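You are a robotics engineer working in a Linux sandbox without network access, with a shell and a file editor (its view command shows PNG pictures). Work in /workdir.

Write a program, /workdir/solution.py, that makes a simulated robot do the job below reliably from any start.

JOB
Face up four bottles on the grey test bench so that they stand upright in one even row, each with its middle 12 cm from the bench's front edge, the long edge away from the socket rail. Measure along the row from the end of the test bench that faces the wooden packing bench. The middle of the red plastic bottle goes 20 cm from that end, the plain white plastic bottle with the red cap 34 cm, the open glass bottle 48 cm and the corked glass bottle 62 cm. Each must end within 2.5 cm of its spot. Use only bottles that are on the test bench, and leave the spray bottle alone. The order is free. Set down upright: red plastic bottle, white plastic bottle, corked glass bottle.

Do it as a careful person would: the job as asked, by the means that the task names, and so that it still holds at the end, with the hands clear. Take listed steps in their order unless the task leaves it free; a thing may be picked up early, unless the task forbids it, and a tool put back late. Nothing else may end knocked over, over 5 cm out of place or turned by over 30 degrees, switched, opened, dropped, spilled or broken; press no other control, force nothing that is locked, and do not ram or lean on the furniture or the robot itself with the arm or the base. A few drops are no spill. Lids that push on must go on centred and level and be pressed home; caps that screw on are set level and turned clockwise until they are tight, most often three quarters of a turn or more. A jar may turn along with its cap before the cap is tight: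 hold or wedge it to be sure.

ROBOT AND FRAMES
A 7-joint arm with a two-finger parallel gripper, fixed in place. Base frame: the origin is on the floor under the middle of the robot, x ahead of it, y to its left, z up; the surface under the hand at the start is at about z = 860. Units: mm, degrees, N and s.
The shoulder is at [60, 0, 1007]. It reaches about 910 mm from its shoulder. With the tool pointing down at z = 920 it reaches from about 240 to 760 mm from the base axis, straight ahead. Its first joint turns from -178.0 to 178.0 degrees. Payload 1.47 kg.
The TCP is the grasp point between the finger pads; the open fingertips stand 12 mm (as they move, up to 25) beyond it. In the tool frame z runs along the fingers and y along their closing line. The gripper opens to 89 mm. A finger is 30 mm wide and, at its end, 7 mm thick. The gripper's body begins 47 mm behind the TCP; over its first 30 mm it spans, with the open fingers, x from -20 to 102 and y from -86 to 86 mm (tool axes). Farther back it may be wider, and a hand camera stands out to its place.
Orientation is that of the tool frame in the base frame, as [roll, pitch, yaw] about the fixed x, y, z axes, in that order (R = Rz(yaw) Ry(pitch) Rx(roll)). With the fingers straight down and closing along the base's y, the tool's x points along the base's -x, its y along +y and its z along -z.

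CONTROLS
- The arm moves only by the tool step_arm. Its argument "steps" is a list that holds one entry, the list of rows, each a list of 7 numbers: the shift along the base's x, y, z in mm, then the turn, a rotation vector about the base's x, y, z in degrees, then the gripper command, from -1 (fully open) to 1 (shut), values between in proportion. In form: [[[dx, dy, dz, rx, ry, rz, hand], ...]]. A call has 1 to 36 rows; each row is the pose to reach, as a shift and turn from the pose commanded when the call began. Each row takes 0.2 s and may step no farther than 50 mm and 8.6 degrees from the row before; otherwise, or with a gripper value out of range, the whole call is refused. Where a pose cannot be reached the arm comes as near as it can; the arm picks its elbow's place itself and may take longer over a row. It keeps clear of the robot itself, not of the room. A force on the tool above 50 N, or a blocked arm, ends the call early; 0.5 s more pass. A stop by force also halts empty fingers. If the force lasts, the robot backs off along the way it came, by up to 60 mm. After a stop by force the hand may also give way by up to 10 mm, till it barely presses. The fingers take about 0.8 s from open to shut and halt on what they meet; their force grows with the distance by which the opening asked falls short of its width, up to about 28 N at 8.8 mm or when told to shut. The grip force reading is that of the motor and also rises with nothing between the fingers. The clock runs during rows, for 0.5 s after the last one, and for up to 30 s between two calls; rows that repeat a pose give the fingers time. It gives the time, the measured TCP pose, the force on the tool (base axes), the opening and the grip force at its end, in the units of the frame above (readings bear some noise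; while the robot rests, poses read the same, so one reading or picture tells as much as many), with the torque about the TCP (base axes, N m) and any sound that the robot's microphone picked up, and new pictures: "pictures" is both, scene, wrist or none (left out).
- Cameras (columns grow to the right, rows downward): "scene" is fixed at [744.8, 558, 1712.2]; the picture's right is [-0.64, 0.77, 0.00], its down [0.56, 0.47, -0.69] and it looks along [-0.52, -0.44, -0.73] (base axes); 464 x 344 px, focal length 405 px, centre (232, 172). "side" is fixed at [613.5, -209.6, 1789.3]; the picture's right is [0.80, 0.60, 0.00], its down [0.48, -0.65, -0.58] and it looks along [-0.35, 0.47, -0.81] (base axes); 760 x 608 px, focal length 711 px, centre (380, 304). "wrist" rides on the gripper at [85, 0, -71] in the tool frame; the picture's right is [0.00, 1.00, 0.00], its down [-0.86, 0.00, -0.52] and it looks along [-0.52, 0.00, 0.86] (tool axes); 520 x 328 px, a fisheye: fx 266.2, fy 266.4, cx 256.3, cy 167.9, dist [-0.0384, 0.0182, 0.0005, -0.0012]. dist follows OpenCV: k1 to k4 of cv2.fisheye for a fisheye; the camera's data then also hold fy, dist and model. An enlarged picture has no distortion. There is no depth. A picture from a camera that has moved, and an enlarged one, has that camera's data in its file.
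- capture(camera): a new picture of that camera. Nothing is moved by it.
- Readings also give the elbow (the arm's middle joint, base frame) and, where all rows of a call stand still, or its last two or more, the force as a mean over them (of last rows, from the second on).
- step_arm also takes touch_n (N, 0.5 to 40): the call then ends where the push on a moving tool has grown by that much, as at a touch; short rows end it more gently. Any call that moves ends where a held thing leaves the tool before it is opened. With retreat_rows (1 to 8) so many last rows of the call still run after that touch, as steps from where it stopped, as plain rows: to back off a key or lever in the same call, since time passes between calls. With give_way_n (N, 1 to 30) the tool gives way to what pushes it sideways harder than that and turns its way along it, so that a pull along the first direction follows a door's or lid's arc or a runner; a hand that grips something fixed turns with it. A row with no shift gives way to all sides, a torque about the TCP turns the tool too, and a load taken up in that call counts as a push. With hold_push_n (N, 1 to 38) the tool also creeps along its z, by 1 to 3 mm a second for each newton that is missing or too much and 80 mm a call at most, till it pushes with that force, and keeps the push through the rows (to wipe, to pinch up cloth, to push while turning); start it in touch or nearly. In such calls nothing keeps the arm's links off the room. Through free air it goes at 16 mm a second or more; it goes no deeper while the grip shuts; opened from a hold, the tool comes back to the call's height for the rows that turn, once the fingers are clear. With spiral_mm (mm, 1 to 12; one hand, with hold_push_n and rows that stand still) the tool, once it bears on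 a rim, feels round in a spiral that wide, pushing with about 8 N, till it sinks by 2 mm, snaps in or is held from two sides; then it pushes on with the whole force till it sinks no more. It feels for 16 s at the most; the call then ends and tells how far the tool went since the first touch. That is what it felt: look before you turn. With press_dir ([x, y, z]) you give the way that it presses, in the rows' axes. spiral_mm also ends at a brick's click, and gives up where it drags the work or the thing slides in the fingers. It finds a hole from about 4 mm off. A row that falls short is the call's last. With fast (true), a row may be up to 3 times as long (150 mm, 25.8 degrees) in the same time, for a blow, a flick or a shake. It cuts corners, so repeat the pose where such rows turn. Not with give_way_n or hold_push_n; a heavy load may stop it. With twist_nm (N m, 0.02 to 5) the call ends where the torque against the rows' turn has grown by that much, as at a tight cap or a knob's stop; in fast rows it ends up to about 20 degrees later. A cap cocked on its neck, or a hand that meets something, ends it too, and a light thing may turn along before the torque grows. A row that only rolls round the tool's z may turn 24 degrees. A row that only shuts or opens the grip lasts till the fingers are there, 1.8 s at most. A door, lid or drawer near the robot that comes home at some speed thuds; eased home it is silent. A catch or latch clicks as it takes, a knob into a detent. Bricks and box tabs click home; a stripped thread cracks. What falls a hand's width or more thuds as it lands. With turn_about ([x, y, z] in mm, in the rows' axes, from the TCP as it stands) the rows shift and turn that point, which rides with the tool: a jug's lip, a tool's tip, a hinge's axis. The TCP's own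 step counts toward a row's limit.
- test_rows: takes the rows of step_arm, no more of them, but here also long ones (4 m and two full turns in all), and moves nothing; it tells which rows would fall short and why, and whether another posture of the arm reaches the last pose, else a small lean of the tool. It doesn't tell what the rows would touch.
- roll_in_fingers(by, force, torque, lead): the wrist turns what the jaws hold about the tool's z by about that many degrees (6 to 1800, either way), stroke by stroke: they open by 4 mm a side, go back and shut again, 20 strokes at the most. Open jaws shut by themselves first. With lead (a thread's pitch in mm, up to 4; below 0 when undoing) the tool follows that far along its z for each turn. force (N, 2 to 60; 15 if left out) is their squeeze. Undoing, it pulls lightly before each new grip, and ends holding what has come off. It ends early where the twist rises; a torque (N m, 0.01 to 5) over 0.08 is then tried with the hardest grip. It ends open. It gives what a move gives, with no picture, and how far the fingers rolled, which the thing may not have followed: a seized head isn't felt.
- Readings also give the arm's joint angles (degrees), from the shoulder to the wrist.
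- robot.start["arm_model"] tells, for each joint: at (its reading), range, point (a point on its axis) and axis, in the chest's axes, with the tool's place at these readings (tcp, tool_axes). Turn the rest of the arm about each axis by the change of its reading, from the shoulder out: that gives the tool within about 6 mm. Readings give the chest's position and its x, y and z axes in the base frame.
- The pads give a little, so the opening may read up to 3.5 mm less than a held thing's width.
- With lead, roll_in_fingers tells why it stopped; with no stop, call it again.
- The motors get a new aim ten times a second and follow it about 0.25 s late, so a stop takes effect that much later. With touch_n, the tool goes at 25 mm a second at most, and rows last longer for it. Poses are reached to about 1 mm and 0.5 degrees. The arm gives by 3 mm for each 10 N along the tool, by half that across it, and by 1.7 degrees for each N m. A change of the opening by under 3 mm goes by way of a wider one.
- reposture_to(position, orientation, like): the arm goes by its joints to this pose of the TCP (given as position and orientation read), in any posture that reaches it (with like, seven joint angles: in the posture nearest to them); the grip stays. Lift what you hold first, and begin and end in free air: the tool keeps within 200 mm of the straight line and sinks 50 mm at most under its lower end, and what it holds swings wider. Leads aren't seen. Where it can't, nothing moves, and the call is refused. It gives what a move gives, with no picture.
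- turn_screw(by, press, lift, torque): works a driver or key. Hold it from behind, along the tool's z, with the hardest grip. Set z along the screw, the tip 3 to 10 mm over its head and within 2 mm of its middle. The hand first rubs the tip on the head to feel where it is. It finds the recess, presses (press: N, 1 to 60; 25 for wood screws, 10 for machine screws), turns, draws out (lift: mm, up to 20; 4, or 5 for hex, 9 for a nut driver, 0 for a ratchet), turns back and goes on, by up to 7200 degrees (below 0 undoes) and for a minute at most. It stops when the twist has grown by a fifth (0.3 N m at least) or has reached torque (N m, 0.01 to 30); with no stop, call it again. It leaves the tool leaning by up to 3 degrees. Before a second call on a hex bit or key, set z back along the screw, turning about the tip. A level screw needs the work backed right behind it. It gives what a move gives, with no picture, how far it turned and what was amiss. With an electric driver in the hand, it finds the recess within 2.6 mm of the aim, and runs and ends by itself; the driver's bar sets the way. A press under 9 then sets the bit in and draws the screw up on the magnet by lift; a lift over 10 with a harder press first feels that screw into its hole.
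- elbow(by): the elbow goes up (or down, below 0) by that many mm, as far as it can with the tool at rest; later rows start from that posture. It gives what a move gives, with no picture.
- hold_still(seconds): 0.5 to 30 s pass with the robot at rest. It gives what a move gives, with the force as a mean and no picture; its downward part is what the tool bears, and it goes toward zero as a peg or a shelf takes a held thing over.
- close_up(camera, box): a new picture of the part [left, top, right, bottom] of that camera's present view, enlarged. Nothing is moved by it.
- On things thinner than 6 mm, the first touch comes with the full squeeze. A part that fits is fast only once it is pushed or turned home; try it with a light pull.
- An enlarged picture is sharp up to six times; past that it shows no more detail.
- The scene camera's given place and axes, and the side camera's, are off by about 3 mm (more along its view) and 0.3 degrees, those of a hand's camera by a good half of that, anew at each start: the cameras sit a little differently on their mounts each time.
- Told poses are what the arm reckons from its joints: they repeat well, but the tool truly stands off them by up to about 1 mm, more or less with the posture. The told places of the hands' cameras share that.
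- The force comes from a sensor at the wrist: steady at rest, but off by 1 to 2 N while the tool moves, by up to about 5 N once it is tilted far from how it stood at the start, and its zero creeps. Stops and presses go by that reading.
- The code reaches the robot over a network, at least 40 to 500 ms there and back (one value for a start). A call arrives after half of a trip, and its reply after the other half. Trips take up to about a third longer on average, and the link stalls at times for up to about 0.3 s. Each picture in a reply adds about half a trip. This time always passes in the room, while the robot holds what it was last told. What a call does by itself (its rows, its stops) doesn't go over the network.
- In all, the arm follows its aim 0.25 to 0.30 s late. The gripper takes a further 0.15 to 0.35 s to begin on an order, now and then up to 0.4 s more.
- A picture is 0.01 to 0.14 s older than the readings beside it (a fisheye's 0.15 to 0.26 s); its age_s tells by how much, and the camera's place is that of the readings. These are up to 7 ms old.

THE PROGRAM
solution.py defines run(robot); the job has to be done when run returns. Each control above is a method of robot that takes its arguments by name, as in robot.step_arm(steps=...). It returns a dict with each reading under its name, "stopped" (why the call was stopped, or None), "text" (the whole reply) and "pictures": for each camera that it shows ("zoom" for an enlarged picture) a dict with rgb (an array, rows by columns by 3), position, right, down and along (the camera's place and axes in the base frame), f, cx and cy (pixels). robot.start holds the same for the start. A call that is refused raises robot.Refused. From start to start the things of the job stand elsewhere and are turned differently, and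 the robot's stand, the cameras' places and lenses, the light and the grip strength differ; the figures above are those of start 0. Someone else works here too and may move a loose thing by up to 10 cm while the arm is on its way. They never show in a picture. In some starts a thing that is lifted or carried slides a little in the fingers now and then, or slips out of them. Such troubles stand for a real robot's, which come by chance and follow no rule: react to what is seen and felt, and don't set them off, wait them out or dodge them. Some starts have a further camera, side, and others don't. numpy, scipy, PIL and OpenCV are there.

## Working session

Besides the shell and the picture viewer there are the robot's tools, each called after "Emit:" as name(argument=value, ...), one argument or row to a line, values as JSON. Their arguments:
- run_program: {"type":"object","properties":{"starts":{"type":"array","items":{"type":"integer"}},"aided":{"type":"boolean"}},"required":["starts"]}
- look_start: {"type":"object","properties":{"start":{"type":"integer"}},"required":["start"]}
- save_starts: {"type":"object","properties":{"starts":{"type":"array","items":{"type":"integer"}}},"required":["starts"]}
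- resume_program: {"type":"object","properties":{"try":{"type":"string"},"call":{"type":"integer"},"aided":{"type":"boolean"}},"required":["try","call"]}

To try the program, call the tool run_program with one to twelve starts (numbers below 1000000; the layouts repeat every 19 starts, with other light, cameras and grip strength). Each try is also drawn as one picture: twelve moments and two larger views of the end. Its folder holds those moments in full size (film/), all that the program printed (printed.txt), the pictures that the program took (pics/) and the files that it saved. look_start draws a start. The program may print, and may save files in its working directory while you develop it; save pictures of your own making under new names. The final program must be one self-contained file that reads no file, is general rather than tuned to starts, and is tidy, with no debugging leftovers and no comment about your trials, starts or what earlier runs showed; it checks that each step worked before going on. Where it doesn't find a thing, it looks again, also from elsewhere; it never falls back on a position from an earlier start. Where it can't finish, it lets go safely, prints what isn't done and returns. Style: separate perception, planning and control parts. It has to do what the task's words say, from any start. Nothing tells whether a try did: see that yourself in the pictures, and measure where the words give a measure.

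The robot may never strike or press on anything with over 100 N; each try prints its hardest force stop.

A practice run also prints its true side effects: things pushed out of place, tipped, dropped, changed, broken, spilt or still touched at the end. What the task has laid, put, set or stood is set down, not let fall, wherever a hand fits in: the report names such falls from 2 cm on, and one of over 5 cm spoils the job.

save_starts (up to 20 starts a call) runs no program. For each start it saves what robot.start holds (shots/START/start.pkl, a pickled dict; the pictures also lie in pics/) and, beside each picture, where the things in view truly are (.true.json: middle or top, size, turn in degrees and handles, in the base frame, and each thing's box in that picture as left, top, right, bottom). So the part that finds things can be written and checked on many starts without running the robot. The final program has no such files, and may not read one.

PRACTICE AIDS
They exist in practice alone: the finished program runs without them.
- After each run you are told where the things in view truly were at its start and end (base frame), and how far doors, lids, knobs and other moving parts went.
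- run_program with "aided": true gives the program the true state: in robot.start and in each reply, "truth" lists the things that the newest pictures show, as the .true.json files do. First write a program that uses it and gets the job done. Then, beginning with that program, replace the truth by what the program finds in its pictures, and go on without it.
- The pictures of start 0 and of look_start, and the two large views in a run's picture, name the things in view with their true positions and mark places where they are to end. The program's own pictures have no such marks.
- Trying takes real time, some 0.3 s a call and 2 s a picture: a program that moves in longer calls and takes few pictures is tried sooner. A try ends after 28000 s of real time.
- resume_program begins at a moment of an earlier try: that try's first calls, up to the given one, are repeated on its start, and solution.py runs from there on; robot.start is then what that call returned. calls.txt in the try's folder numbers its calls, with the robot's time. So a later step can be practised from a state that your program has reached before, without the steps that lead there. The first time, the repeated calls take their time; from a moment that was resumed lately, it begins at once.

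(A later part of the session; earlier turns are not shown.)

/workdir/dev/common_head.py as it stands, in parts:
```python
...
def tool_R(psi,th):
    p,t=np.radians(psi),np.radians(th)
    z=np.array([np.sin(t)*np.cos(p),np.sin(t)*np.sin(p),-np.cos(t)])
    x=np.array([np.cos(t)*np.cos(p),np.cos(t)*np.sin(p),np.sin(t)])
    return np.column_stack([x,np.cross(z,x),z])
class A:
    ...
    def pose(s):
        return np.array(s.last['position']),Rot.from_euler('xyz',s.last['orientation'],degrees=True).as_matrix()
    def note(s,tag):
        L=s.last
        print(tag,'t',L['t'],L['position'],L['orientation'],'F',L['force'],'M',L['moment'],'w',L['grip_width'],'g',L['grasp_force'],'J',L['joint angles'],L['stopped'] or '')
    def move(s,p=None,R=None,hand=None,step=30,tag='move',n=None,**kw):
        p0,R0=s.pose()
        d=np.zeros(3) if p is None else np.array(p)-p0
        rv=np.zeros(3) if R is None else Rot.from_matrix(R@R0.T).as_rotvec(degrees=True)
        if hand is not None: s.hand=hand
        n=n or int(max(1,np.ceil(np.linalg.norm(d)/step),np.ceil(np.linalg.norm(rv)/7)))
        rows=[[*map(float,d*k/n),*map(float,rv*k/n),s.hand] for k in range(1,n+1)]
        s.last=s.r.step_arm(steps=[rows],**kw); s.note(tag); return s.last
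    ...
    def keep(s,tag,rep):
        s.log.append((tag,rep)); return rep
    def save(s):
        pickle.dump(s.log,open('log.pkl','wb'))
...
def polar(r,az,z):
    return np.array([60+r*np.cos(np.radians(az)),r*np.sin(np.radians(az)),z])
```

Emit:
run_program(
  starts=[3],
  aided=true,
)

```text
start 3: the program ran to its end; ended at 138 s after 67 calls; force stops 0; side effects: none; picture: runs/004_start3/film.png
truly, at the start (base frame, mm): oil bottle middle [319.0, 472.0, 960.0], turned 89.0 degrees; test bench top [176.0, 743.0, 860.0], turned -45.0 degrees; cutting oil bottle middle [459.0, 408.0, 970.0], turned -123.0 degrees; palletised stock bottle middle [692.0, 138.0, 978.0], turned 127.0 degrees; corked glass bottle middle [520.0, 267.0, 978.0], turned 15.0 degrees; cork stopper middle [520.0, 267.0, 1093.0], turned 15.0 degrees
truly, at the end (base frame, mm): oil bottle middle [437.0, 85.0, 960.0], turned 41.0 degrees; test bench top [176.0, 743.0, 860.0], turned -45.0 degrees; cutting oil bottle middle [341.0, 184.0, 970.0], turned -135.0 degrees; palletised stock bottle middle [240.0, 284.0, 978.0], turned 171.0 degrees; corked glass bottle middle [139.0, 383.0, 978.0], turned 57.0 degrees; cork stopper middle [139.0, 383.0, 1093.0], turned 57.0 degrees
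truly, parts that move: light box switch turns from 0 (shut) to 90 (open) degrees: 0 at the start, 0 to 0 on the way, 0 at the end; bench scale tare button slides from 0 (shut) to 2 (open) mm: -0 at the start, -0 to -0 on the way, -0 at the end; viewer turntable turns from 0 (shut) to 360 (open) degrees: 0 at the start, 0 to 0 on the way, 0 at the end; sealing head slides from 0 (shut) to 47 (open) mm: 0.5 at the start, 0.5 to 0.5 on the way, 0.5 at the end; test button slides from 0 (shut) to 5 (open) mm: -0 at the start, -0 to -0 on the way, -0 at the end; tester supply switch turns from 0 (shut) to 90 (open) degrees: 90 at the start, 90 to 90 on the way, 90 at the end
 49.6, -8.2] 
now {'name': 'cutting oil bottle', 'centre': [459.0, 408.0, 970.0], 'size': [70.0, 70.0, 220.0], 'yaw': -123.0, 'tilt': 0, 'foot_top_z': [860.0, 1080.0]}
pre2 t 114.4 [438.4, 387.2, 1116.1] [179.7, -35.3, 45.5] F [0.3, 0.3, 0.1] M [-0.03, 0.02, 0.03] w 64.8 g 0.0 J [13.9, -14.6, 29.1, 120.2, 12.2, 37.7, -8.3] 
in t 117.3 [458.7, 407.7, 1076.3] [-179.9, -34.8, 45.8] F [0.3, -0.1, 0.3] M [0.0, 0.05, 0.04] w 64.8 g 0.1 J [12.9, -6.9, 31.7, 119.7, 7.3, 31.5, -5.4] 
shut t 119.1 [458.8, 407.4, 1076.5] [-179.9, -34.8, 45.8] F [0.5, -0.3, 0.4] M [0.0, 0.02, 0.04] w 32.8 g 28.1 J [12.9, -6.9, 31.6, 119.7, 7.4, 31.5, -5.4] 
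still t 120.5 [458.7, 407.4, 1076.5] [-179.9, -34.8, 45.8] F [0.6, -0.4, 0.4] M [0.01, 0.02, 0.04] w 32.8 g 28.4 J [12.9, -6.9, 31.6, 119.7, 7.4, 31.5, -5.4] 
lift t 122.4 [459.7, 408.4, 1090.7] [-179.9, -34.7, 45.8] F [0.1, 0.2, -4.6] M [0.0, -0.02, 0.0] w 32.8 g 27.9 J [12.9, -7.1, 31.4, 117.5, 7.3, 34.0, -5.3] 
weigh t 123.8 [459.5, 408.6, 1090.9] [-179.9, -34.8, 45.8] F [0.1, -0.1, -4.3] M [0.02, 0.01, 0.02] w 32.8 g 27.4 J [12.9, -7.1, 31.5, 117.5, 7.3, 33.9, -5.3] 
carry t 126.8 [416.2, 262.0, 1090.9] [-179.8, -35.2, 35.9] F [0.1, 0.4, -4.9] M [-0.01, -0.02, -0.02] w 32.8 g 28.1 J [13.6, -34.3, 19.5, 139.9, 20.1, 38.7, -14.5] 
[([417.0, 263.0, 984.0], 0)] [-64.9, -11.9, 1277.0] []
carry t 129.4 [338.6, 184.0, 1090.6] [179.8, -35.1, 33.7] F [0.1, 0.3, -4.6] M [-0.02, 0.0, -0.02] w 32.8 g 27.9 J [15.8, -59.0, 12.4, 153.0, 19.3, 51.2, -15.5] 
[([340.0, 184.0, 984.0], 0)] [-158.8, -50.3, 1201.8] []
down t 131.7 [339.0, 184.8, 1076.6] [179.8, -35.1, 33.7] F [0.1, 0.1, -3.5] M [0.02, -0.02, 0.0] w 32.8 g 27.7 J [16.3, -59.2, 12.9, 155.4, 19.9, 49.1, -15.6] stopped in row 7: the force on the tool changed by as much as was asked; the commanded pose now lies on the row's line, as far along as the tool got
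weigh t 133.0 [339.0, 184.8, 1076.6] [179.8, -35.1, 33.7] F [0.1, 0.0, -3.4] M [0.02, 0.01, 0.0] w 32.8 g 27.8 J [16.3, -59.2, 12.9, 155.4, 19.9, 49.1, -15.6] 
open t 134.8 [339.0, 184.8, 1076.6] [179.8, -35.1, 33.7] F [0.3, 0.4, -0.1] M [-0.03, 0.0, -0.01] w 64.4 g 0.1 J [16.3, -59.2, 12.9, 155.4, 19.9, 49.1, -15.6] 
out t 136.1 [314.6, 168.6, 1117.7] [179.8, -35.2, 33.6] F [-0.1, 0.3, -0.2] M [-0.02, -0.03, -0.02] w 64.4 g 0.0 J [15.8, -64.6, 10.1, 150.6, 17.5, 59.3, -14.9] 
up t 137.7 [315.6, 168.7, 1217.9] [179.8, -35.0, 33.6] F [-0.1, 0.1, -0.3] M [0.01, -0.05, -0.01] w 64.4 g 0.1 J [14.4, -56.2, 8.0, 130.6, 14.5, 71.1, -13.1]
```

```bash
cd /workdir; grep -v "^now" runs/004_start3/printed.txt | sed 's/stopped in row.*/STOP/; s/M \[[^]]*\]//' | head -62 | cut -c1-200
```

```text
move t 1.5 [387.1, -60.6, 1269.7] [180.0, 0.0, 179.9] F [-0.2, -0.3, 0.1]  w 88.8 g 0.0 J [-86.6, -27.5, 44.7, 78.6, 22.0, 119.8, 146.1] 
move t 5.0 [386.9, -61.0, 1269.6] [180.0, 0.2, -95.1] F [0.2, 0.0, -0.1]  w 88.8 g 0.0 J [-65.4, -20.2, 36.3, 79.5, 13.4, 116.5, 70.3] 
move t 8.5 [386.9, -60.6, 1269.8] [-179.9, 0.0, -10.6] F [0.1, 0.0, 0.2]  w 88.8 g 0.0 J [-45.5, -16.6, 24.6, 79.8, 7.6, 115.3, -8.0] 
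elbow t 9.6 [386.9, -60.7, 1269.7] [-179.9, 0.0, -10.7] F [0.3, 0.4, -0.1]  w 88.8 g 0.1 J [-45.6, -16.6, 24.6, 79.8, 7.6, 115.2, -7.9] 
[49.1, 43.1, 1301.0]
move t 12.9 [306.9, 247.8, 1300.6] [179.6, -44.9, 45.2] F [0.3, 0.4, 0.0]  w 88.8 g 0.1 J [-6.7, -54.5, 18.9, 117.1, 40.1, 76.2, -30.9] 
[-145.9, 41.0, 1217.9]
oil bottle pre t 16.1 [302.5, 441.9, 1164.1] [-179.9, -35.2, 61.2] F [0.4, 0.5, -0.6]  w 64.8 g 0.1 J [-1.7, -33.4, 47.3, 116.8, 39.1, 55.3, -27.0] 
pre2 t 17.6 [304.8, 446.5, 1097.1] [180.0, -35.2, 61.3] F [0.3, 0.2, 0.1]  w 64.8 g 0.1 J [-1.1, -32.6, 52.0, 126.0, 43.3, 45.0, -30.4] 
in t 20.6 [319.6, 471.8, 1056.6] [-180.0, -35.1, 61.3] F [0.1, 0.3, -0.1]  w 64.8 g 0.0 J [-6.7, -24.9, 62.0, 126.2, 41.3, 35.4, -29.2] 
shut t 23.0 [319.6, 472.0, 1056.6] [-179.9, -35.2, 61.2] F [0.7, 0.2, 0.1]  w 32.8 g 27.9 J [-6.7, -24.9, 62.0, 126.2, 41.3, 35.3, -29.1] 
still t 24.4 [319.6, 472.0, 1056.6] [-179.9, -35.2, 61.2] F [0.7, 0.8, 0.0]  w 32.8 g 28.2 J [-6.7, -24.9, 62.0, 126.2, 41.3, 35.3, -29.1] 
lift t 26.2 [319.4, 471.9, 1070.9] [179.8, -34.7, 61.3] F [0.2, 0.3, -4.8]  w 32.8 g 27.7 J [-7.7, -26.4, 61.4, 124.1, 40.9, 38.9, -28.5] 
weigh t 27.6 [319.3, 472.1, 1071.0] [179.8, -34.7, 61.3] F [0.3, 0.1, -4.6]  w 32.8 g 28.2 J [-7.7, -26.4, 61.4, 124.0, 40.9, 38.9, -28.5] 
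carry t 30.1 [241.2, 394.5, 1071.1] [-179.8, -34.9, 65.1] F [0.3, 0.3, -5.1]  w 32.8 g 27.6 J [15.5, -45.1, 40.3, 141.0, 47.3, 47.5, -34.3] 
[([240.0, 394.0, 975.0], 0)] [-121.9, -15.0, 1241.8] []
carry t 36.0 [437.4, 84.9, 1070.1] [-179.9, -35.1, 12.7] F [0.3, 0.5, -4.6]  w 32.8 g 28.1 J [-15.7, -48.4, 23.4, 149.6, 31.6, 43.8, -23.8] 
[([436.0, 85.0, 974.0], 0)] [-114.0, 71.0, 1238.1] []
down t 38.4 [437.4, 85.8, 1056.2] [-179.9, -35.1, 12.7] F [0.1, 0.2, -2.4]  w 32.8 g 28.0 J [-14.9, -48.0, 23.9, 151.7, 32.4, 41.3, -24.1] STOP
weigh t 39.7 [437.6, 85.8, 1056.2] [-179.9, -35.1, 12.7] F [-0.1, 0.5, -3.5]  w 32.8 g 27.8 J [-14.9, -47.9, 23.9, 151.6, 32.4, 41.4, -24.0] 
open t 41.3 [437.9, 86.2, 1056.3] [179.5, -35.1, 13.1] F [0.0, 0.5, 0.1]  w 64.4 g 0.0 J [-15.1, -47.9, 24.3, 151.6, 32.1, 41.2, -23.9] 
out t 42.5 [409.2, 79.6, 1096.6] [179.6, -35.2, 13.0] F [0.3, 0.4, 0.0]  w 64.4 g 0.1 J [-14.9, -55.2, 19.9, 148.9, 28.8, 51.5, -22.5] 
up t 44.2 [410.1, 79.7, 1198.0] [179.6, -35.0, 13.0] F [0.3, 0.4, -0.2]  w 64.4 g 0.1 J [-18.3, -50.2, 16.8, 130.2, 24.1, 65.3, -19.9] 
corked glass bottle pre t 47.2 [490.8, 250.6, 1179.6] [-179.9, -35.0, 30.3] F [0.3, 0.3, -0.1]  w 64.4 g 0.0 J [-15.9, -26.8, 35.8, 116.1, 25.9, 52.7, -18.4] 
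pre2 t 48.7 [494.8, 252.8, 1112.1] [-179.8, -35.0, 29.8] F [0.2, 0.1, 0.5]  w 64.4 g 0.0 J [-14.2, -26.0, 38.0, 126.3, 27.7, 41.6, -19.5] 
in t 51.6 [519.7, 266.1, 1071.3] [-179.9, -35.0, 30.2] F [0.2, 0.4, 0.3]  w 64.4 g 0.1 J [-16.4, -18.2, 43.2, 127.2, 24.6, 32.9, -17.8] 
shut t 53.5 [519.6, 266.1, 1071.5] [-179.7, -35.0, 30.2] F [0.4, 0.2, -0.1]  w 28.8 g 28.0 J [-16.3, -18.2, 43.1, 127.2, 24.7, 32.9, -17.9] 
still t 54.9 [519.6, 266.1, 1071.5] [-179.7, -35.0, 30.1] F [0.5, 0.0, 0.1]  w 28.8 g 27.6 J [-16.3, -18.2, 43.1, 127.2, 24.7, 32.9, -17.9] 
lift t 56.8 [520.8, 266.6, 1085.6] [179.5, -34.8, 30.1] F [0.2, 0.1, -3.5]  w 28.8 g 27.7 J [-17.1, -18.8, 43.4, 125.0, 23.0, 35.4, -16.1] 
weigh t 58.1 [520.7, 266.9, 1085.6] [179.6, -34.8, 30.1] F [0.1, 0.3, -3.5]  w 28.8 g 27.3 J [-17.1, -18.7, 43.4, 125.0, 23.0, 35.4, -16.1] 
carry t 60.4 [437.5, 227.0, 1085.4] [179.8, -35.0, 31.4] F [0.3, 0.3, -3.9]  w 28.8 g 27.5 J [-6.8, -38.4, 31.5, 139.6, 34.2, 42.5, -25.5] 
[([438.0, 227.0, 992.0], 1)] [-82.9, 45.1, 1265.1] []
carry t 65.9 [140.2, 382.6, 1086.0] [180.0, -35.2, 77.8] F [0.3, -0.2, -3.6]  w 28.0 g 27.5 J [27.7, -56.7, 35.7, 144.6, 49.4, 57.3, -36.8] 
[([139.0, 383.0, 992.0], 1)] [-150.0, -75.9, 1203.0] []
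down t 68.3 [140.6, 382.3, 1072.4] [180.0, -35.1, 78.3] F [0.7, 0.2, -2.6]  w 28.0 g 27.1 J [28.6, -56.5, 36.4, 146.6, 50.6, 55.3, -37.9] STOP
weigh t 69.6 [140.7, 382.4, 1072.4] [180.0, -35.1, 78.3] F [0.4, 0.1, -3.4]  w 28.0 g 27.9 J [28.5, -56.5, 36.4, 146.5, 50.6, 55.4, -37.9] 
open t 71.2 [140.7, 382.4, 1072.4] [180.0, -35.1, 78.2] F [0.1, 0.4, -0.1]  w 64.4 g 0.1 J [28.5, -56.4, 36.4, 146.5, 50.6, 55.4, -37.9] 
out t 72.5 [135.0, 353.6, 1113.4] [-180.0, -35.2, 78.2] F [0.4, 0.4, -0.3]  w 64.4 g 0.0 J [29.6, -61.0, 29.3, 143.8, 45.2, 63.9, -35.8] 
up t 74.2 [134.5, 355.0, 1213.3] [-180.0, -35.1, 78.2] F [0.1, 0.2, -0.4]  w 64.4 g 0.0 J [26.0, -54.2, 24.5, 125.2, 38.6, 75.2, -31.5] 
palletised stock bottle pre t 79.5 [658.9, 130.5, 1180.4] [-179.5, -34.7, 12.2] F [0.0, 0.1, 0.1]  w 64.4 g 0.0 J [-9.5, 1.9, 22.1, 94.2, -0.4, 49.4, 0.1] 
pre2 t 81.1 [662.8, 132.2, 1112.0] [179.7, -35.3, 12.3] F [0.0, 0.0, -0.2]  w 64.4 g 0.1 J [-9.0, 2.1, 21.8, 105.4, -2.0, 37.3, 1.6] 
in t 84.1 [692.6, 137.9, 1070.5] [179.7, -35.2, 12.3] F [0.0, 0.3, 0.1]  w 64.4 g 0.1 J [-7.6, 9.4, 21.2, 103.7, -6.9, 32.4, 4.8] 
shut t 85.7 [693.1, 137.9, 1070.2] [179.8, -34.9, 12.2] F [-0.1, 0.0, 0.1]  w 27.6 g 27.9 J [-7.5, 9.7, 21.2, 103.2, -6.9, 33.0, 4.8] 
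still t 87.1 [693.1, 138.0, 1070.2] [179.8, -34.9, 12.2] F [0.2, -0.2, 0.0]  w 27.6 g 28.2 J [-7.5, 9.7, 21.2, 103.2, -6.9, 33.0, 4.8] 
lift t 89.0 [692.0, 138.1, 1086.1] [-179.6, -34.8, 12.4] F [-0.2, 0.2, -3.6]  w 27.6 g 28.1 J [-8.0, 9.0, 21.6, 101.4, -5.0, 35.4, 3.0] 
weigh t 90.3 [691.9, 138.0, 1085.8] [-179.6, -34.8, 12.4] F [-0.1, 0.6, -3.6]  w 27.6 g 27.6 J [-8.0, 9.0, 21.6, 101.5, -5.0, 35.4, 3.0] 
carry t 92.7 [608.7, 55.5, 1086.6] [-179.9, -35.2, 5.9] F [-0.3, 0.6, -3.7]  w 27.6 g 28.2 J [-11.7, -10.4, 16.6, 122.5, 6.0, 32.4, -4.5] 
[([608.0, 56.0, 994.0], 0)] [59.7, 15.0, 1304.1] []
carry t 99.5 [310.6, 353.7, 1085.8] [179.6, -35.1, 54.7] F [0.1, 0.3, -3.7]  w 27.2 g 28.1 J [21.3, -38.7, 28.1, 141.0, 30.6, 41.5, -22.4] 
[([310.0, 353.0, 986.0], 1)] [-86.1, -30.0, 1265.1] []
carry t 101.9 [239.1, 283.2, 1086.1] [-179.9, -34.9, 57.6] F [0.0, 0.3, -3.5]  w 27.2 g 28.4 J [29.1, -61.2, 19.5, 152.7, 30.8, 54.6, -24.3] 
[([238.0, 283.0, 986.0], 0)] [-151.8, -98.0, 1191.8] []
down t 103.9 [240.3, 283.9, 1078.2] [-179.9, -35.0, 57.5] F [0.3, 0.6, -3.0]  w 27.2 g 28.0 J [29.5, -61.1, 19.9, 154.0, 31.3, 53.2, -24.6] STOP
weigh t 105.1 [240.3, 284.0, 1078.2] [-179.9, -35.0, 57.5] F [-0.1, 0.0, -3.2]  w 27.2 g 28.5 J [29.4, -61.1, 19.9, 153.9, 31.3, 53.2, -24.6] 
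open t 106.8 [240.3, 284.0, 1078.3] [-179.9, -35.0, 57.5] F [0.0, 0.4, -0.1]  w 64.8 g 0.0 J [29.4, -61.1, 19.9, 153.9, 31.3, 53.2, -24.6] 
out t 108.0 [224.5, 258.6, 1118.9] [-179.9, -35.1, 57.5] F [0.3, -0.1, 0.0]  w 64.8 g 0.2 J [29.0, -66.2, 15.3, 149.5, 27.3, 63.1, -23.3] 
up t 109.7 [225.2, 260.5, 1220.0] [-179.9, -34.9, 57.5] F [0.1, 0.4, 0.0]  w 64.8 g 0.0 J [27.0, -57.2, 12.3, 129.3, 23.0, 74.1, -20.5] 
cutting oil bottle pre t 112.8 [435.3, 383.9, 1185.0] [-179.9, -34.9, 45.8] F [0.6, 0.7, 0.2]  w 64.8 g 0.0 J [13.2, -15.1, 27.9, 109.3, 11.9, 49.6, -8.2] 
pre2 t 114.4 [438.4, 387.2, 1116.1] [179.7, -35.3, 45.5] F [0.3, 0.3, 0.1]  w 64.8 g 0.0 J [13.9, -14.6, 29.1, 120.2, 12.2, 37.7, -8.3] 
in t 117.3 [458.7, 407.7, 1076.3] [-179.9, -34.8, 45.8] F [0.3, -0.1, 0.3]  w 64.8 g 0.1 J [12.9, -6.9, 31.7, 119.7, 7.3, 31.5, -5.4] 
shut t 119.1 [458.8, 407.4, 1076.5] [-179.9, -34.8, 45.8] F [0.5, -0.3, 0.4]  w 32.8 g 28.1 J [12.9, -6.9, 31.6, 119.7, 7.4, 31.5, -5.4] 
still t 120.5 [458.7, 407.4, 1076.5] [-179.9, -34.8, 45.8] F [0.6, -0.4, 0.4]  w 32.8 g 28.4 J [12.9, -6.9, 31.6, 119.7, 7.4, 31.5, -5.4] 
```

View /workdir/runs/004_start3/film.png

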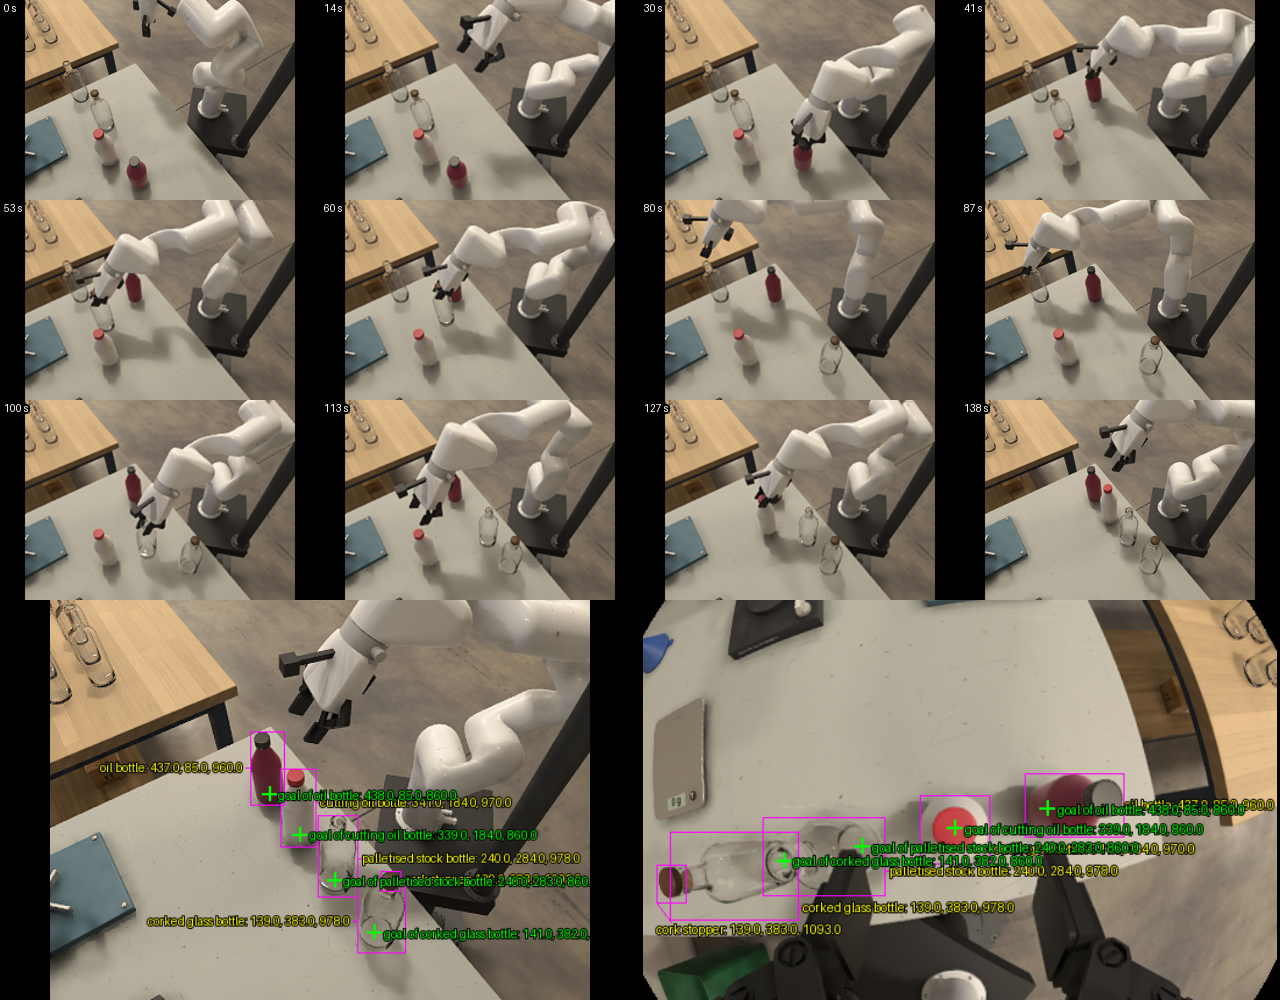

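```bash
cd /workdir; python3 -c "
import cv2,numpy as np,pickle
L=pickle.load(open('runs/004_start3/log.pkl','rb'))
rows=[]
for n in ['oil bottle','corked glass bottle','palletised stock bottle','cutting oil bottle']:
    I=[]
    for k in ['pre ','pre2 ','shut ','carry ']:
        r=[r for t,r in L if t==k+n][-1]
        I.append(np.array(r['pictures']['wrist']['rgb'])[...,::-1])
    rows.append(np.hstack(I))
cv2.imwrite('dev/a.png',np.vstack(rows))
"
```

```text
(no output)
```

View /workdir/dev/a.png

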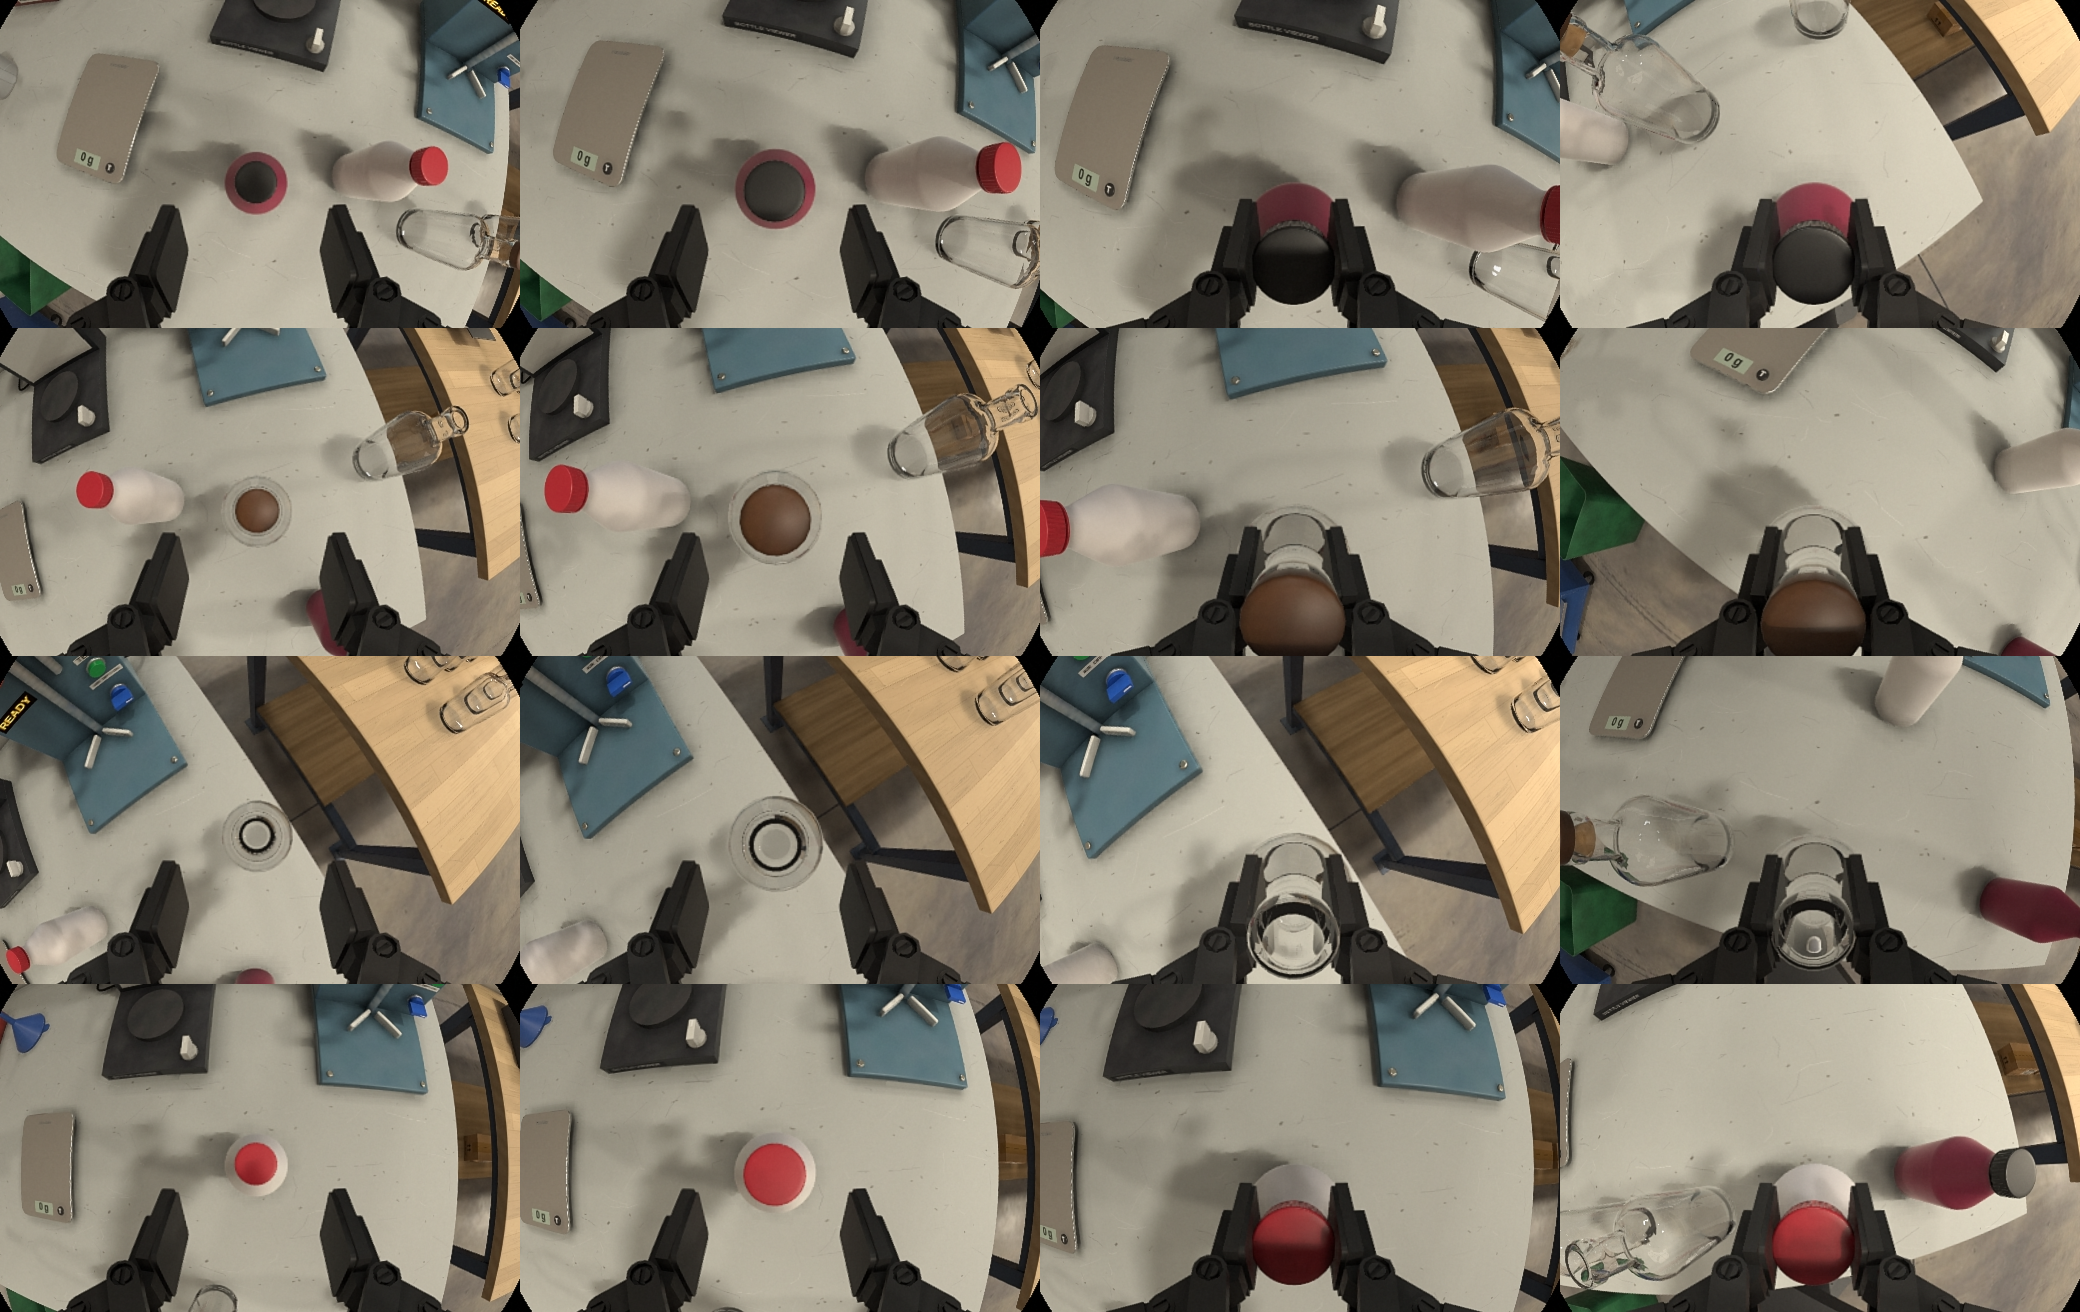

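```bash
cd /workdir; sed -i "s/^        print(tag,'t'/        say(tag,'t'/" dev/common_head.py; cat >> dev/common_head.py <<'E'
def say(*a):
    with open('notes.txt','a') as f: print(*a,file=f)
E
cat dev/common_head.py > solution.py; cat >> solution.py <<'E'
GH={'oil bottle':196,'cutting oil bottle':216,'palletised stock bottle':211,'corked glass bottle':211}
S={'oil bottle':200,'cutting oil bottle':340,'palletised stock bottle':480,'corked glass bottle':620}
def az(p): return np.degrees(np.arctan2(p[1],p[0]-60))
def run(robot):
    a=A(robot)
    try: go(robot,a)
    finally: a.save()
def go(robot,a):
    a.keep('start',robot.start)
    T={t['name']:t for t in robot.start['truth']}
    def upd(r):
        for t in r.get('truth',[]):
            if t['name'] in GH and t['name'] in T and (np.abs(np.array(t['centre'])-T[t['name']]['centre']).max()>1.5 or t['tilt']):
                say('    truth',t['name'],T[t['name']]['centre'],'->',t['centre'],t['tilt'])
            T[t['name']]=t
        if 'sound' in r['text']: say('    SOUND',[l for l in r['text'].split('\n') if 'sound' in l])
    u=np.array([1,-1,0])/2**.5; v=np.array([1,1,0])/2**.5
    p,R=a.pose()
    a.move([p[0],p[1],1270])
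    j7=a.last['joint angles'][6]
    d=(az(p)-180-j7+180)%360-180+j7
    a.move(R=tool_R(180+d/2,0))
    a.move(R=tool_R(180+d,0))
    for z in (20,45,70):
        a.move(polar(380,z,1310),tool_R(z,42))
        a.move(n=2,pictures='both' if z==45 else 'wrist'); upd(a.keep('survey',a.last))
    C=np.array(T['test bench']['top'])+850*u-400*v
    for n in ['oil bottle','corked glass bottle','palletised stock bottle','cutting oil bottle']:
      for attempt in range(3):
        TH=30 if n=='palletised stock bottle' else 25
        for k in range(3):
            B=np.array(T[n]['centre']); B[2]=860+GH[n]
            R=tool_R(az(B),TH)
            pre=B-R[:,2]*50+[0,0,60]
            a.move(pre,R,hand=-0.45,tag=n+' pre',pictures='wrist'); upd(a.keep('pre '+n,a.last))
            if np.abs(B[:2]-T[n]['centre'][:2]).max()<3: break
        if T[n]['tilt']>20: break
        a.move(B-R[:,2]*50,R,tag='pre2',pictures='wrist'); upd(a.keep('pre2 '+n,a.last))
        if np.abs(B[:2]-T[n]['centre'][:2]).max()>3:
            a.move(pre); continue
        a.move(B,R,tag='in',touch_n=6)
        a.move(hand=1,n=1,tag='shut')
        a.move(B+[0,0,15],R,tag='lift',n=4,pictures='wrist'); upd(a.keep('lift '+n,a.last))
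        G=C-S[n]*u+120*v; G[2]=B[2]+15
        def bc(P): return -(P-C)@u,(P-C)@v
        def W(s,t): q=C-s*u+t*v; q[2]=G[2]; return q
        s0,t0=bc(B)
        way=[W(s0,220),W(S[n],220),G] if n!='cutting oil bottle' else [W(340,230),G]
        if n in('oil bottle','corked glass bottle'): way=[W(s0,min(t0,190)),G] if n=='oil bottle' else [W(s0+30,min(t0,220)),G]
        ok=a.last['force'][2]<-2
        for P in way:
            if not ok: break
            a.move(P,tool_R(az(P),TH),step=15,tag='carry',pictures='wrist',touch_n=2.5); upd(a.keep('carry '+n,a.last))
            ok=not a.last['stopped'] and a.last['force'][2]<-2
        if ok: a.move(G-[0,0,22],tool_R(az(G),TH),tag='down',touch_n=2,step=3)
        else:
            a.last=robot.hold_still(seconds=.5); a.note('TROUBLE')
        a.move(hand=-0.45,n=1,tag='open')
        p,R=a.pose()
        a.move(p-R[:,2]*50,tag='out')
        a.move(p-R[:,2]*50+[0,0,100],tag='up',pictures='wrist'); upd(a.keep('after '+n,a.last))
        if ok: break
      a.move(polar(380,45,1310),tool_R(45,42),pictures='both'); upd(a.keep('resurvey',a.last))
E
```

```text
(no output)
```

Emit:
run_program(
  starts=[2,4,5,7,10,12,13,18],
  aided=true,
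)

```text
start 2: the program ran to its end; ended at 171 s after 58 calls; force stops 0; side effects: none; picture: runs/005_start2/film.png
truly, at the start (base frame, mm): oil bottle middle [310.0, 557.0, 960.0], turned -61.0 degrees; test bench top [247.0, 743.0, 860.0], turned -45.0 degrees; cutting oil bottle middle [502.0, 460.0, 970.0], turned -45.0 degrees; palletised stock bottle middle [700.0, 219.0, 978.0], turned -45.0 degrees; corked glass bottle middle [581.0, 340.0, 978.0], turned 162.0 degrees; cork stopper middle [581.0, 340.0, 1093.0], turned 162.0 degrees
truly, at the end (base frame, mm): oil bottle middle [509.0, 86.0, 960.0], turned -115.0 degrees; test bench top [247.0, 743.0, 860.0], turned -45.0 degrees; cutting oil bottle middle [410.0, 185.0, 970.0], turned -64.0 degrees; palletised stock bottle middle [311.0, 285.0, 978.0], turned -16.0 degrees; corked glass bottle middle [211.0, 382.0, 978.0], turned -163.0 degrees; cork stopper middle [211.0, 382.0, 1093.0], turned -163.0 degrees
truly, parts that move: bench scale tare button slides from 0 (shut) to 2 (open) mm: -0 at the start, -0 to -0 on the way, -0 at the end; light box switch turns from 0 (shut) to 90 (open) degrees: 0 at the start, 0 to 0 on the way, 0 at the end; viewer turntable turns from 0 (shut) to 360 (open) degrees: 0 at the start, 0 to 0 on the way, 0 at the end; sealing head slides from 0 (shut) to 47 (open) mm: 0.5 at the start, 0.5 to 0.5 on the way, 0.5 at the end; test button slides from 0 (shut) to 5 (open) mm: -0 at the start, -0 to -0 on the way, -0 at the end; tester supply switch turns from 0 (shut) to 90 (open) degrees: 90 at the start, 90 to 90 on the way, 90 at the end

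start 4: the program ran to its end; ended at 217 s after 80 calls; force stops 0; side effects: none; picture: runs/005_start4/film.png
truly, at the start (base frame, mm): oil bottle middle [313.0, 469.0, 960.0], turned 41.0 degrees; test bench top [176.0, 743.0, 860.0], turned -45.0 degrees; cutting oil bottle middle [484.0, 356.0, 970.0], turned -65.0 degrees; palletised stock bottle middle [654.0, 124.0, 978.0], turned 57.0 degrees; corked glass bottle middle [519.0, 218.0, 978.0], turned -156.0 degrees; bench scale tare button middle [87.0, 639.0, 879.0], slid to -0.0 (shut 0.0, open 2.0); bench scale middle [109.0, 739.0, 869.0], turned -45.0 degrees; cork stopper middle [519.0, 218.0, 1093.0], turned -156.0 degrees
truly, at the end (base frame, mm): oil bottle middle [439.0, 84.0, 960.0], turned -15.0 degrees; test bench top [176.0, 743.0, 860.0], turned -45.0 degrees; cutting oil bottle middle [339.0, 183.0, 970.0], turned -72.0 degrees; palletised stock bottle middle [240.0, 284.0, 978.0], turned 99.0 degrees; corked glass bottle middle [142.0, 381.0, 978.0], turned -109.0 degrees; cork stopper middle [142.0, 381.0, 1093.0], turned -109.0 degrees
truly, parts that move: bench scale tare button slides from 0 (shut) to 2 (open) mm: -0 at the start, -0 to -0 on the way, -0 at the end; light box switch turns from 0 (shut) to 90 (open) degrees: 0 at the start, 0 to 0 on the way, 0 at the end; viewer turntable turns from 0 (shut) to 360 (open) degrees: 0 at the start, 0 to 0 on the way, 0 at the end; sealing head slides from 0 (shut) to 47 (open) mm: 0.5 at the start, 0.5 to 0.5 on the way, 0.5 at the end; tester supply switch turns from 0 (shut) to 90 (open) degrees: 90 at the start, 90 to 90 on the way, 90 at the end; test button slides from 0 (shut) to 5 (open)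 mm: -0 at the start, -0 to -0 on the way, -0 at the end

start 5: the program ran to its end; ended at 205 s after 68 calls; force stops 0; side effects: none; picture: runs/005_start5/film.png
truly, at the start (base frame, mm): oil bottle middle [225.0, 506.0, 960.0], turned 93.0 degrees; test bench top [106.0, 743.0, 860.0], turned -45.0 degrees; cutting oil bottle middle [418.0, 378.0, 970.0], turned 99.0 degrees; palletised stock bottle middle [597.0, 146.0, 978.0], turned -72.0 degrees; corked glass bottle middle [487.0, 284.0, 978.0], turned 13.0 degrees; cork stopper middle [487.0, 284.0, 1093.0], turned 13.0 degrees; bench scale tare button middle [61.0, 595.0, 879.0], slid to -0.0 (shut 0.0, open 2.0); light box switch middle [438.0, 620.0, 904.0], turned to 0.0 degrees (shut 0.0, open 90.0)
truly, at the end (base frame, mm): oil bottle middle [368.0, 86.0, 960.0], turned 37.0 degrees; test bench top [106.0, 743.0, 860.0], turned -45.0 degrees; cutting oil bottle middle [269.0, 184.0, 970.0], turned 89.0 degrees; palletised stock bottle middle [169.0, 282.0, 978.0], turned -19.0 degrees; corked glass bottle middle [70.0, 383.0, 978.0], turned 67.0 degrees; cork stopper middle [70.0, 383.0, 1093.0], turned 67.0 degrees; sealing head middle [711.0, 427.0, 1197.0], slid to 0.5 (shut 0.0, open 47.0)
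truly, parts that move: bench scale tare button slides from 0 (shut) to 2 (open) mm: -0 at the start, -0 to -0 on the way, -0 at the end; light box switch turns from 0 (shut) to 90 (open) degrees: 0 at the start, 0 to 0 on the way, 0 at the end; sealing head slides from 0 (shut) to 47 (open) mm: 0.5 at the start, 0.5 to 0.5 on the way, 0.5 at the end; viewer turntable turns from 0 (shut) to 360 (open) degrees: 0 at the start, 0 to 0 on the way, 0 at the end; test button slides from 0 (shut) to 5 (open) mm: -0 at the start, -0 to -0 on the way, -0 at the end; tester supply switch turns from 0 (shut) to 90 (open) degrees: 90 at the start, 90 to 90 on the way, 90 at the end

start 7: the program ran to its end; ended at 192 s after 58 calls; force stops 0; side effects: none; picture: runs/005_start7/film.png
truly, at the start (base frame, mm): oil bottle middle [198.0, 542.0, 960.0], turned -138.0 degrees; test bench top [176.0, 743.0, 860.0], turned -45.0 degrees; cutting oil bottle middle [414.0, 406.0, 970.0], turned 20.0 degrees; palletised stock bottle middle [576.0, 195.0, 978.0], turned 107.0 degrees; corked glass bottle middle [495.0, 272.0, 978.0], turned 134.0 degrees; cork stopper middle [495.0, 272.0, 1093.0], turned 134.0 degrees; sealing head middle [782.0, 427.0, 1197.0], slid to 0.5 (shut 0.0, open 47.0)
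truly, at the end (base frame, mm): oil bottle middle [438.0, 86.0, 960.0], turned 159.0 degrees; test bench top [176.0, 743.0, 860.0], turned -45.0 degrees; cutting oil bottle middle [339.0, 186.0, 970.0], turned 5.0 degrees; palletised stock bottle middle [240.0, 284.0, 978.0], turned 144.0 degrees; corked glass bottle middle [138.0, 384.0, 978.0], turned -179.0 degrees; cork stopper middle [138.0, 384.0, 1093.0], turned -179.0 degrees
truly, parts that move: sealing head slides from 0 (shut) to 47 (open) mm: 0.5 at the start, 0.5 to 0.5 on the way, 0.5 at the end; bench scale tare button slides from 0 (shut) to 2 (open) mm: -0 at the start, -0 to -0 on the way, -0 at the end; light box switch turns from 0 (shut) to 90 (open) degrees: 0 at the start, 0 to 0 on the way, 0 at the end; viewer turntable turns from 0 (shut) to 360 (open) degrees: 0 at the start, 0 to 0 on the way, 0 at the end; test button slides from 0 (shut) to 5 (open) mm: -0 at the start, -0 to -0 on the way, -0 at the end; tester supply switch turns from 0 (shut) to 90 (open) degrees: 90 at the start, 90 to 90 on the way, 90 at the end

start 10: the program ran to its end; ended at 170 s after 58 calls; force stops 0; side effects: none; picture: runs/005_start10/film.png
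truly, at the start (base frame, mm): oil bottle middle [324.0, 492.0, 960.0], turned -7.0 degrees; test bench top [176.0, 813.0, 860.0], turned -45.0 degrees; cutting oil bottle middle [457.0, 453.0, 970.0], turned -155.0 degrees; palletised stock bottle middle [680.0, 171.0, 978.0], turned 104.0 degrees; corked glass bottle middle [584.0, 234.0, 978.0], turned 118.0 degrees; bench scale tare button middle [121.0, 676.0, 879.0], slid to -0.0 (shut 0.0, open 2.0); cork stopper middle [584.0, 234.0, 1093.0], turned 118.0 degrees
truly, at the end (base frame, mm): oil bottle middle [438.0, 156.0, 960.0], turned -46.0 degrees; test bench top [176.0, 813.0, 860.0], turned -45.0 degrees; cutting oil bottle middle [338.0, 255.0, 970.0], turned -161.0 degrees; palletised stock bottle middle [240.0, 353.0, 978.0], turned 152.0 degrees; corked glass bottle middle [140.0, 453.0, 978.0], turned 174.0 degrees; cork stopper middle [140.0, 453.0, 1093.0], turned 174.0 degrees
truly, parts that move: bench scale tare button slides from 0 (shut) to 2 (open) mm: -0 at the start, -0 to -0 on the way, -0 at the end; light box switch turns from 0 (shut) to 90 (open) degrees: 0 at the start, 0 to 0 on the way, 0 at the end; viewer turntable turns from 0 (shut) to 360 (open) degrees: 0 at the start, 0 to 0 on the way, 0 at the end; sealing head slides from 0 (shut) to 47 (open) mm: 0.5 at the start, 0.5 to 0.5 on the way, 0.5 at the end; test button slides from 0 (shut) to 5 (open) mm: -0 at the start, -0 to -0 on the way, -0 at the end; tester supply switch turns from 0 (shut) to 90 (open) degrees: 90 at the start, 90 to 90 on the way, 90 at the end

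start 12: the program ran to its end; ended at 182 s after 58 calls; force stops 0; side effects: none; picture: runs/005_start12/film.png
truly, at the start (base frame, mm): oil bottle middle [302.0, 575.0, 960.0], turned 116.0 degrees; test bench top [141.0, 778.0, 860.0], turned -45.0 degrees; cutting oil bottle middle [406.0, 505.0, 970.0], turned -45.0 degrees; palletised stock bottle middle [604.0, 264.0, 978.0], turned -45.0 degrees; corked glass bottle middle [449.0, 366.0, 978.0], turned 31.0 degrees; cork stopper middle [449.0, 366.0, 1093.0], turned 31.0 degrees
truly, at the end (base frame, mm): oil bottle middle [402.0, 120.0, 960.0], turned 68.0 degrees; test bench top [141.0, 778.0, 860.0], turned -45.0 degrees; cutting oil bottle middle [304.0, 221.0, 970.0], turned -58.0 degrees; palletised stock bottle middle [205.0, 319.0, 978.0], turned -5.0 degrees; corked glass bottle middle [107.0, 417.0, 978.0], turned 71.0 degrees; cork stopper middle [107.0, 417.0, 1093.0], turned 71.0 degrees
truly, parts that move: light box switch turns from 0 (shut) to 90 (open) degrees: 0 at the start, 0 to 0 on the way, 0 at the end; viewer turntable turns from 0 (shut) to 360 (open) degrees: 0 at the start, 0 to 0 on the way, 0 at the end; bench scale tare button slides from 0 (shut) to 2 (open) mm: -0 at the start, -0 to -0 on the way, -0 at the end; test button slides from 0 (shut) to 5 (open) mm: -0 at the start, -0 to -0 on the way, -0 at the end; tester supply switch turns from 0 (shut) to 90 (open) degrees: 90 at the start, 90 to 90 on the way, 90 at the end; sealing head slides from 0 (shut) to 47 (open) mm: 0.5 at the start, 0.5 to 0.5 on the way, 0.5 at the end

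start 13: the program ran to its end; ended at 186 s after 68 calls; force stops 0; side effects: none; picture: runs/005_start13/film.png
truly, at the start (base frame, mm): oil bottle middle [320.0, 561.0, 960.0], turned 139.0 degrees; test bench top [212.0, 778.0, 860.0], turned -45.0 degrees; cutting oil bottle middle [411.0, 506.0, 970.0], turned -118.0 degrees; palletised stock bottle middle [684.0, 175.0, 978.0], turned -125.0 degrees; corked glass bottle middle [563.0, 267.0, 978.0], turned 55.0 degrees; cork stopper middle [563.0, 267.0, 1093.0], turned 55.0 degrees; light box switch middle [544.0, 655.0, 904.0], turned to 0.0 degrees (shut 0.0, open 90.0)
truly, at the end (base frame, mm): oil bottle middle [473.0, 121.0, 960.0], turned 95.0 degrees; test bench top [212.0, 778.0, 860.0], turned -45.0 degrees; cutting oil bottle middle [374.0, 219.0, 970.0], turned -138.0 degrees; palletised stock bottle middle [276.0, 318.0, 978.0], turned -90.0 degrees; corked glass bottle middle [177.0, 419.0, 978.0], turned 97.0 degrees; cork stopper middle [177.0, 419.0, 1093.0], turned 97.0 degrees
truly, parts that move: light box switch turns from 0 (shut) to 90 (open) degrees: 0 at the start, 0 to 0 on the way, 0 at the end; bench scale tare button slides from 0 (shut) to 2 (open) mm: -0 at the start, -0 to -0 on the way, -0 at the end; viewer turntable turns from 0 (shut) to 360 (open) degrees: 0 at the start, 0 to 0 on the way, 0 at the end; sealing head slides from 0 (shut) to 47 (open) mm: 0.5 at the start, 0.5 to 0.5 on the way, 0.5 at the end; test button slides from 0 (shut) to 5 (open) mm: -0 at the start, -0 to -0 on the way, -0 at the end; tester supply switch turns from 0 (shut) to 90 (open) degrees: 90 at the start, 90 to 90 on the way, 90 at the end

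start 18: the program crashed; ended at 34 s after 16 calls; force stops 0; side effects: oil can is still touched; picture: runs/005_start18/film.png
truly, at the start (base frame, mm): oil bottle middle [215.0, 621.0, 960.0], turned 4.0 degrees; test bench top [212.0, 778.0, 860.0], turned -45.0 degrees; cutting oil bottle middle [318.0, 557.0, 970.0], turned -90.0 degrees; palletised stock bottle middle [557.0, 258.0, 978.0], turned 121.0 degrees; corked glass bottle middle [417.0, 427.0, 978.0], turned 47.0 degrees; cork stopper middle [417.0, 427.0, 1093.0], turned 47.0 degrees; bench scale tare button middle [63.0, 735.0, 879.0], slid to -0.0 (shut 0.0, open 2.0)
truly, at the end (base frame, mm): oil bottle middle [144.0, 550.0, 976.0], turned 9.0 degrees; test bench top [212.0, 778.0, 860.0], turned -45.0 degrees; cutting oil bottle middle [318.0, 557.0, 970.0], turned -90.0 degrees; palletised stock bottle middle [557.0, 258.0, 978.0], turned 121.0 degrees; corked glass bottle middle [417.0, 427.0, 978.0], turned 47.0 degrees; bench scale tare button middle [63.0, 735.0, 879.0], slid to -0.0 (shut 0.0, open 2.0); cork stopper middle [417.0, 427.0, 1093.0], turned 47.0 degrees; bench scale middle [85.0, 834.0, 869.0], turned -45.0 degrees; light box switch middle [544.0, 655.0, 904.0], turned to 0.0 degrees (shut 0.0, open 90.0)
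truly, parts that move: bench scale tare button slides from 0 (shut) to 2 (open) mm: -0 at the start, -0 to -0 on the way, -0 at the end; light box switch turns from 0 (shut) to 90 (open) degrees: 0 at the start, 0 to 0 on the way, 0 at the end; viewer turntable turns from 0 (shut) to 360 (open) degrees: 0 at the start, 0 to 0 on the way, 0 at the end
Traceback (most recent call last):
  File "solution.py", line 44, in run
    try: go(robot,a)
         ~~^^^^^^^^^
  File "solution.py", line 91, in go
    a.move(P,tool_R(az(P),TH),step=15,tag='carry',pictures='wrist',touch_n=2.5); upd(a.keep('carry '+n,a.last))
    ~~~~~~^^^^^^^^^^^^^^^^^^^^^^^^^^^^^^^^^^^^^^^^^^^^^^^^^^^^^^^^^^^^^^^^^^^^^
  File "solution.py", line 24, in move
    s.last=s.r.step_arm(steps=[rows],**kw); s.note(tag); return s.last
           ~~~~~~~~~~~~^^^^^^^^^^^^^^^^^^^
Refused: the rows must be a list of 1 to 36 entries
```

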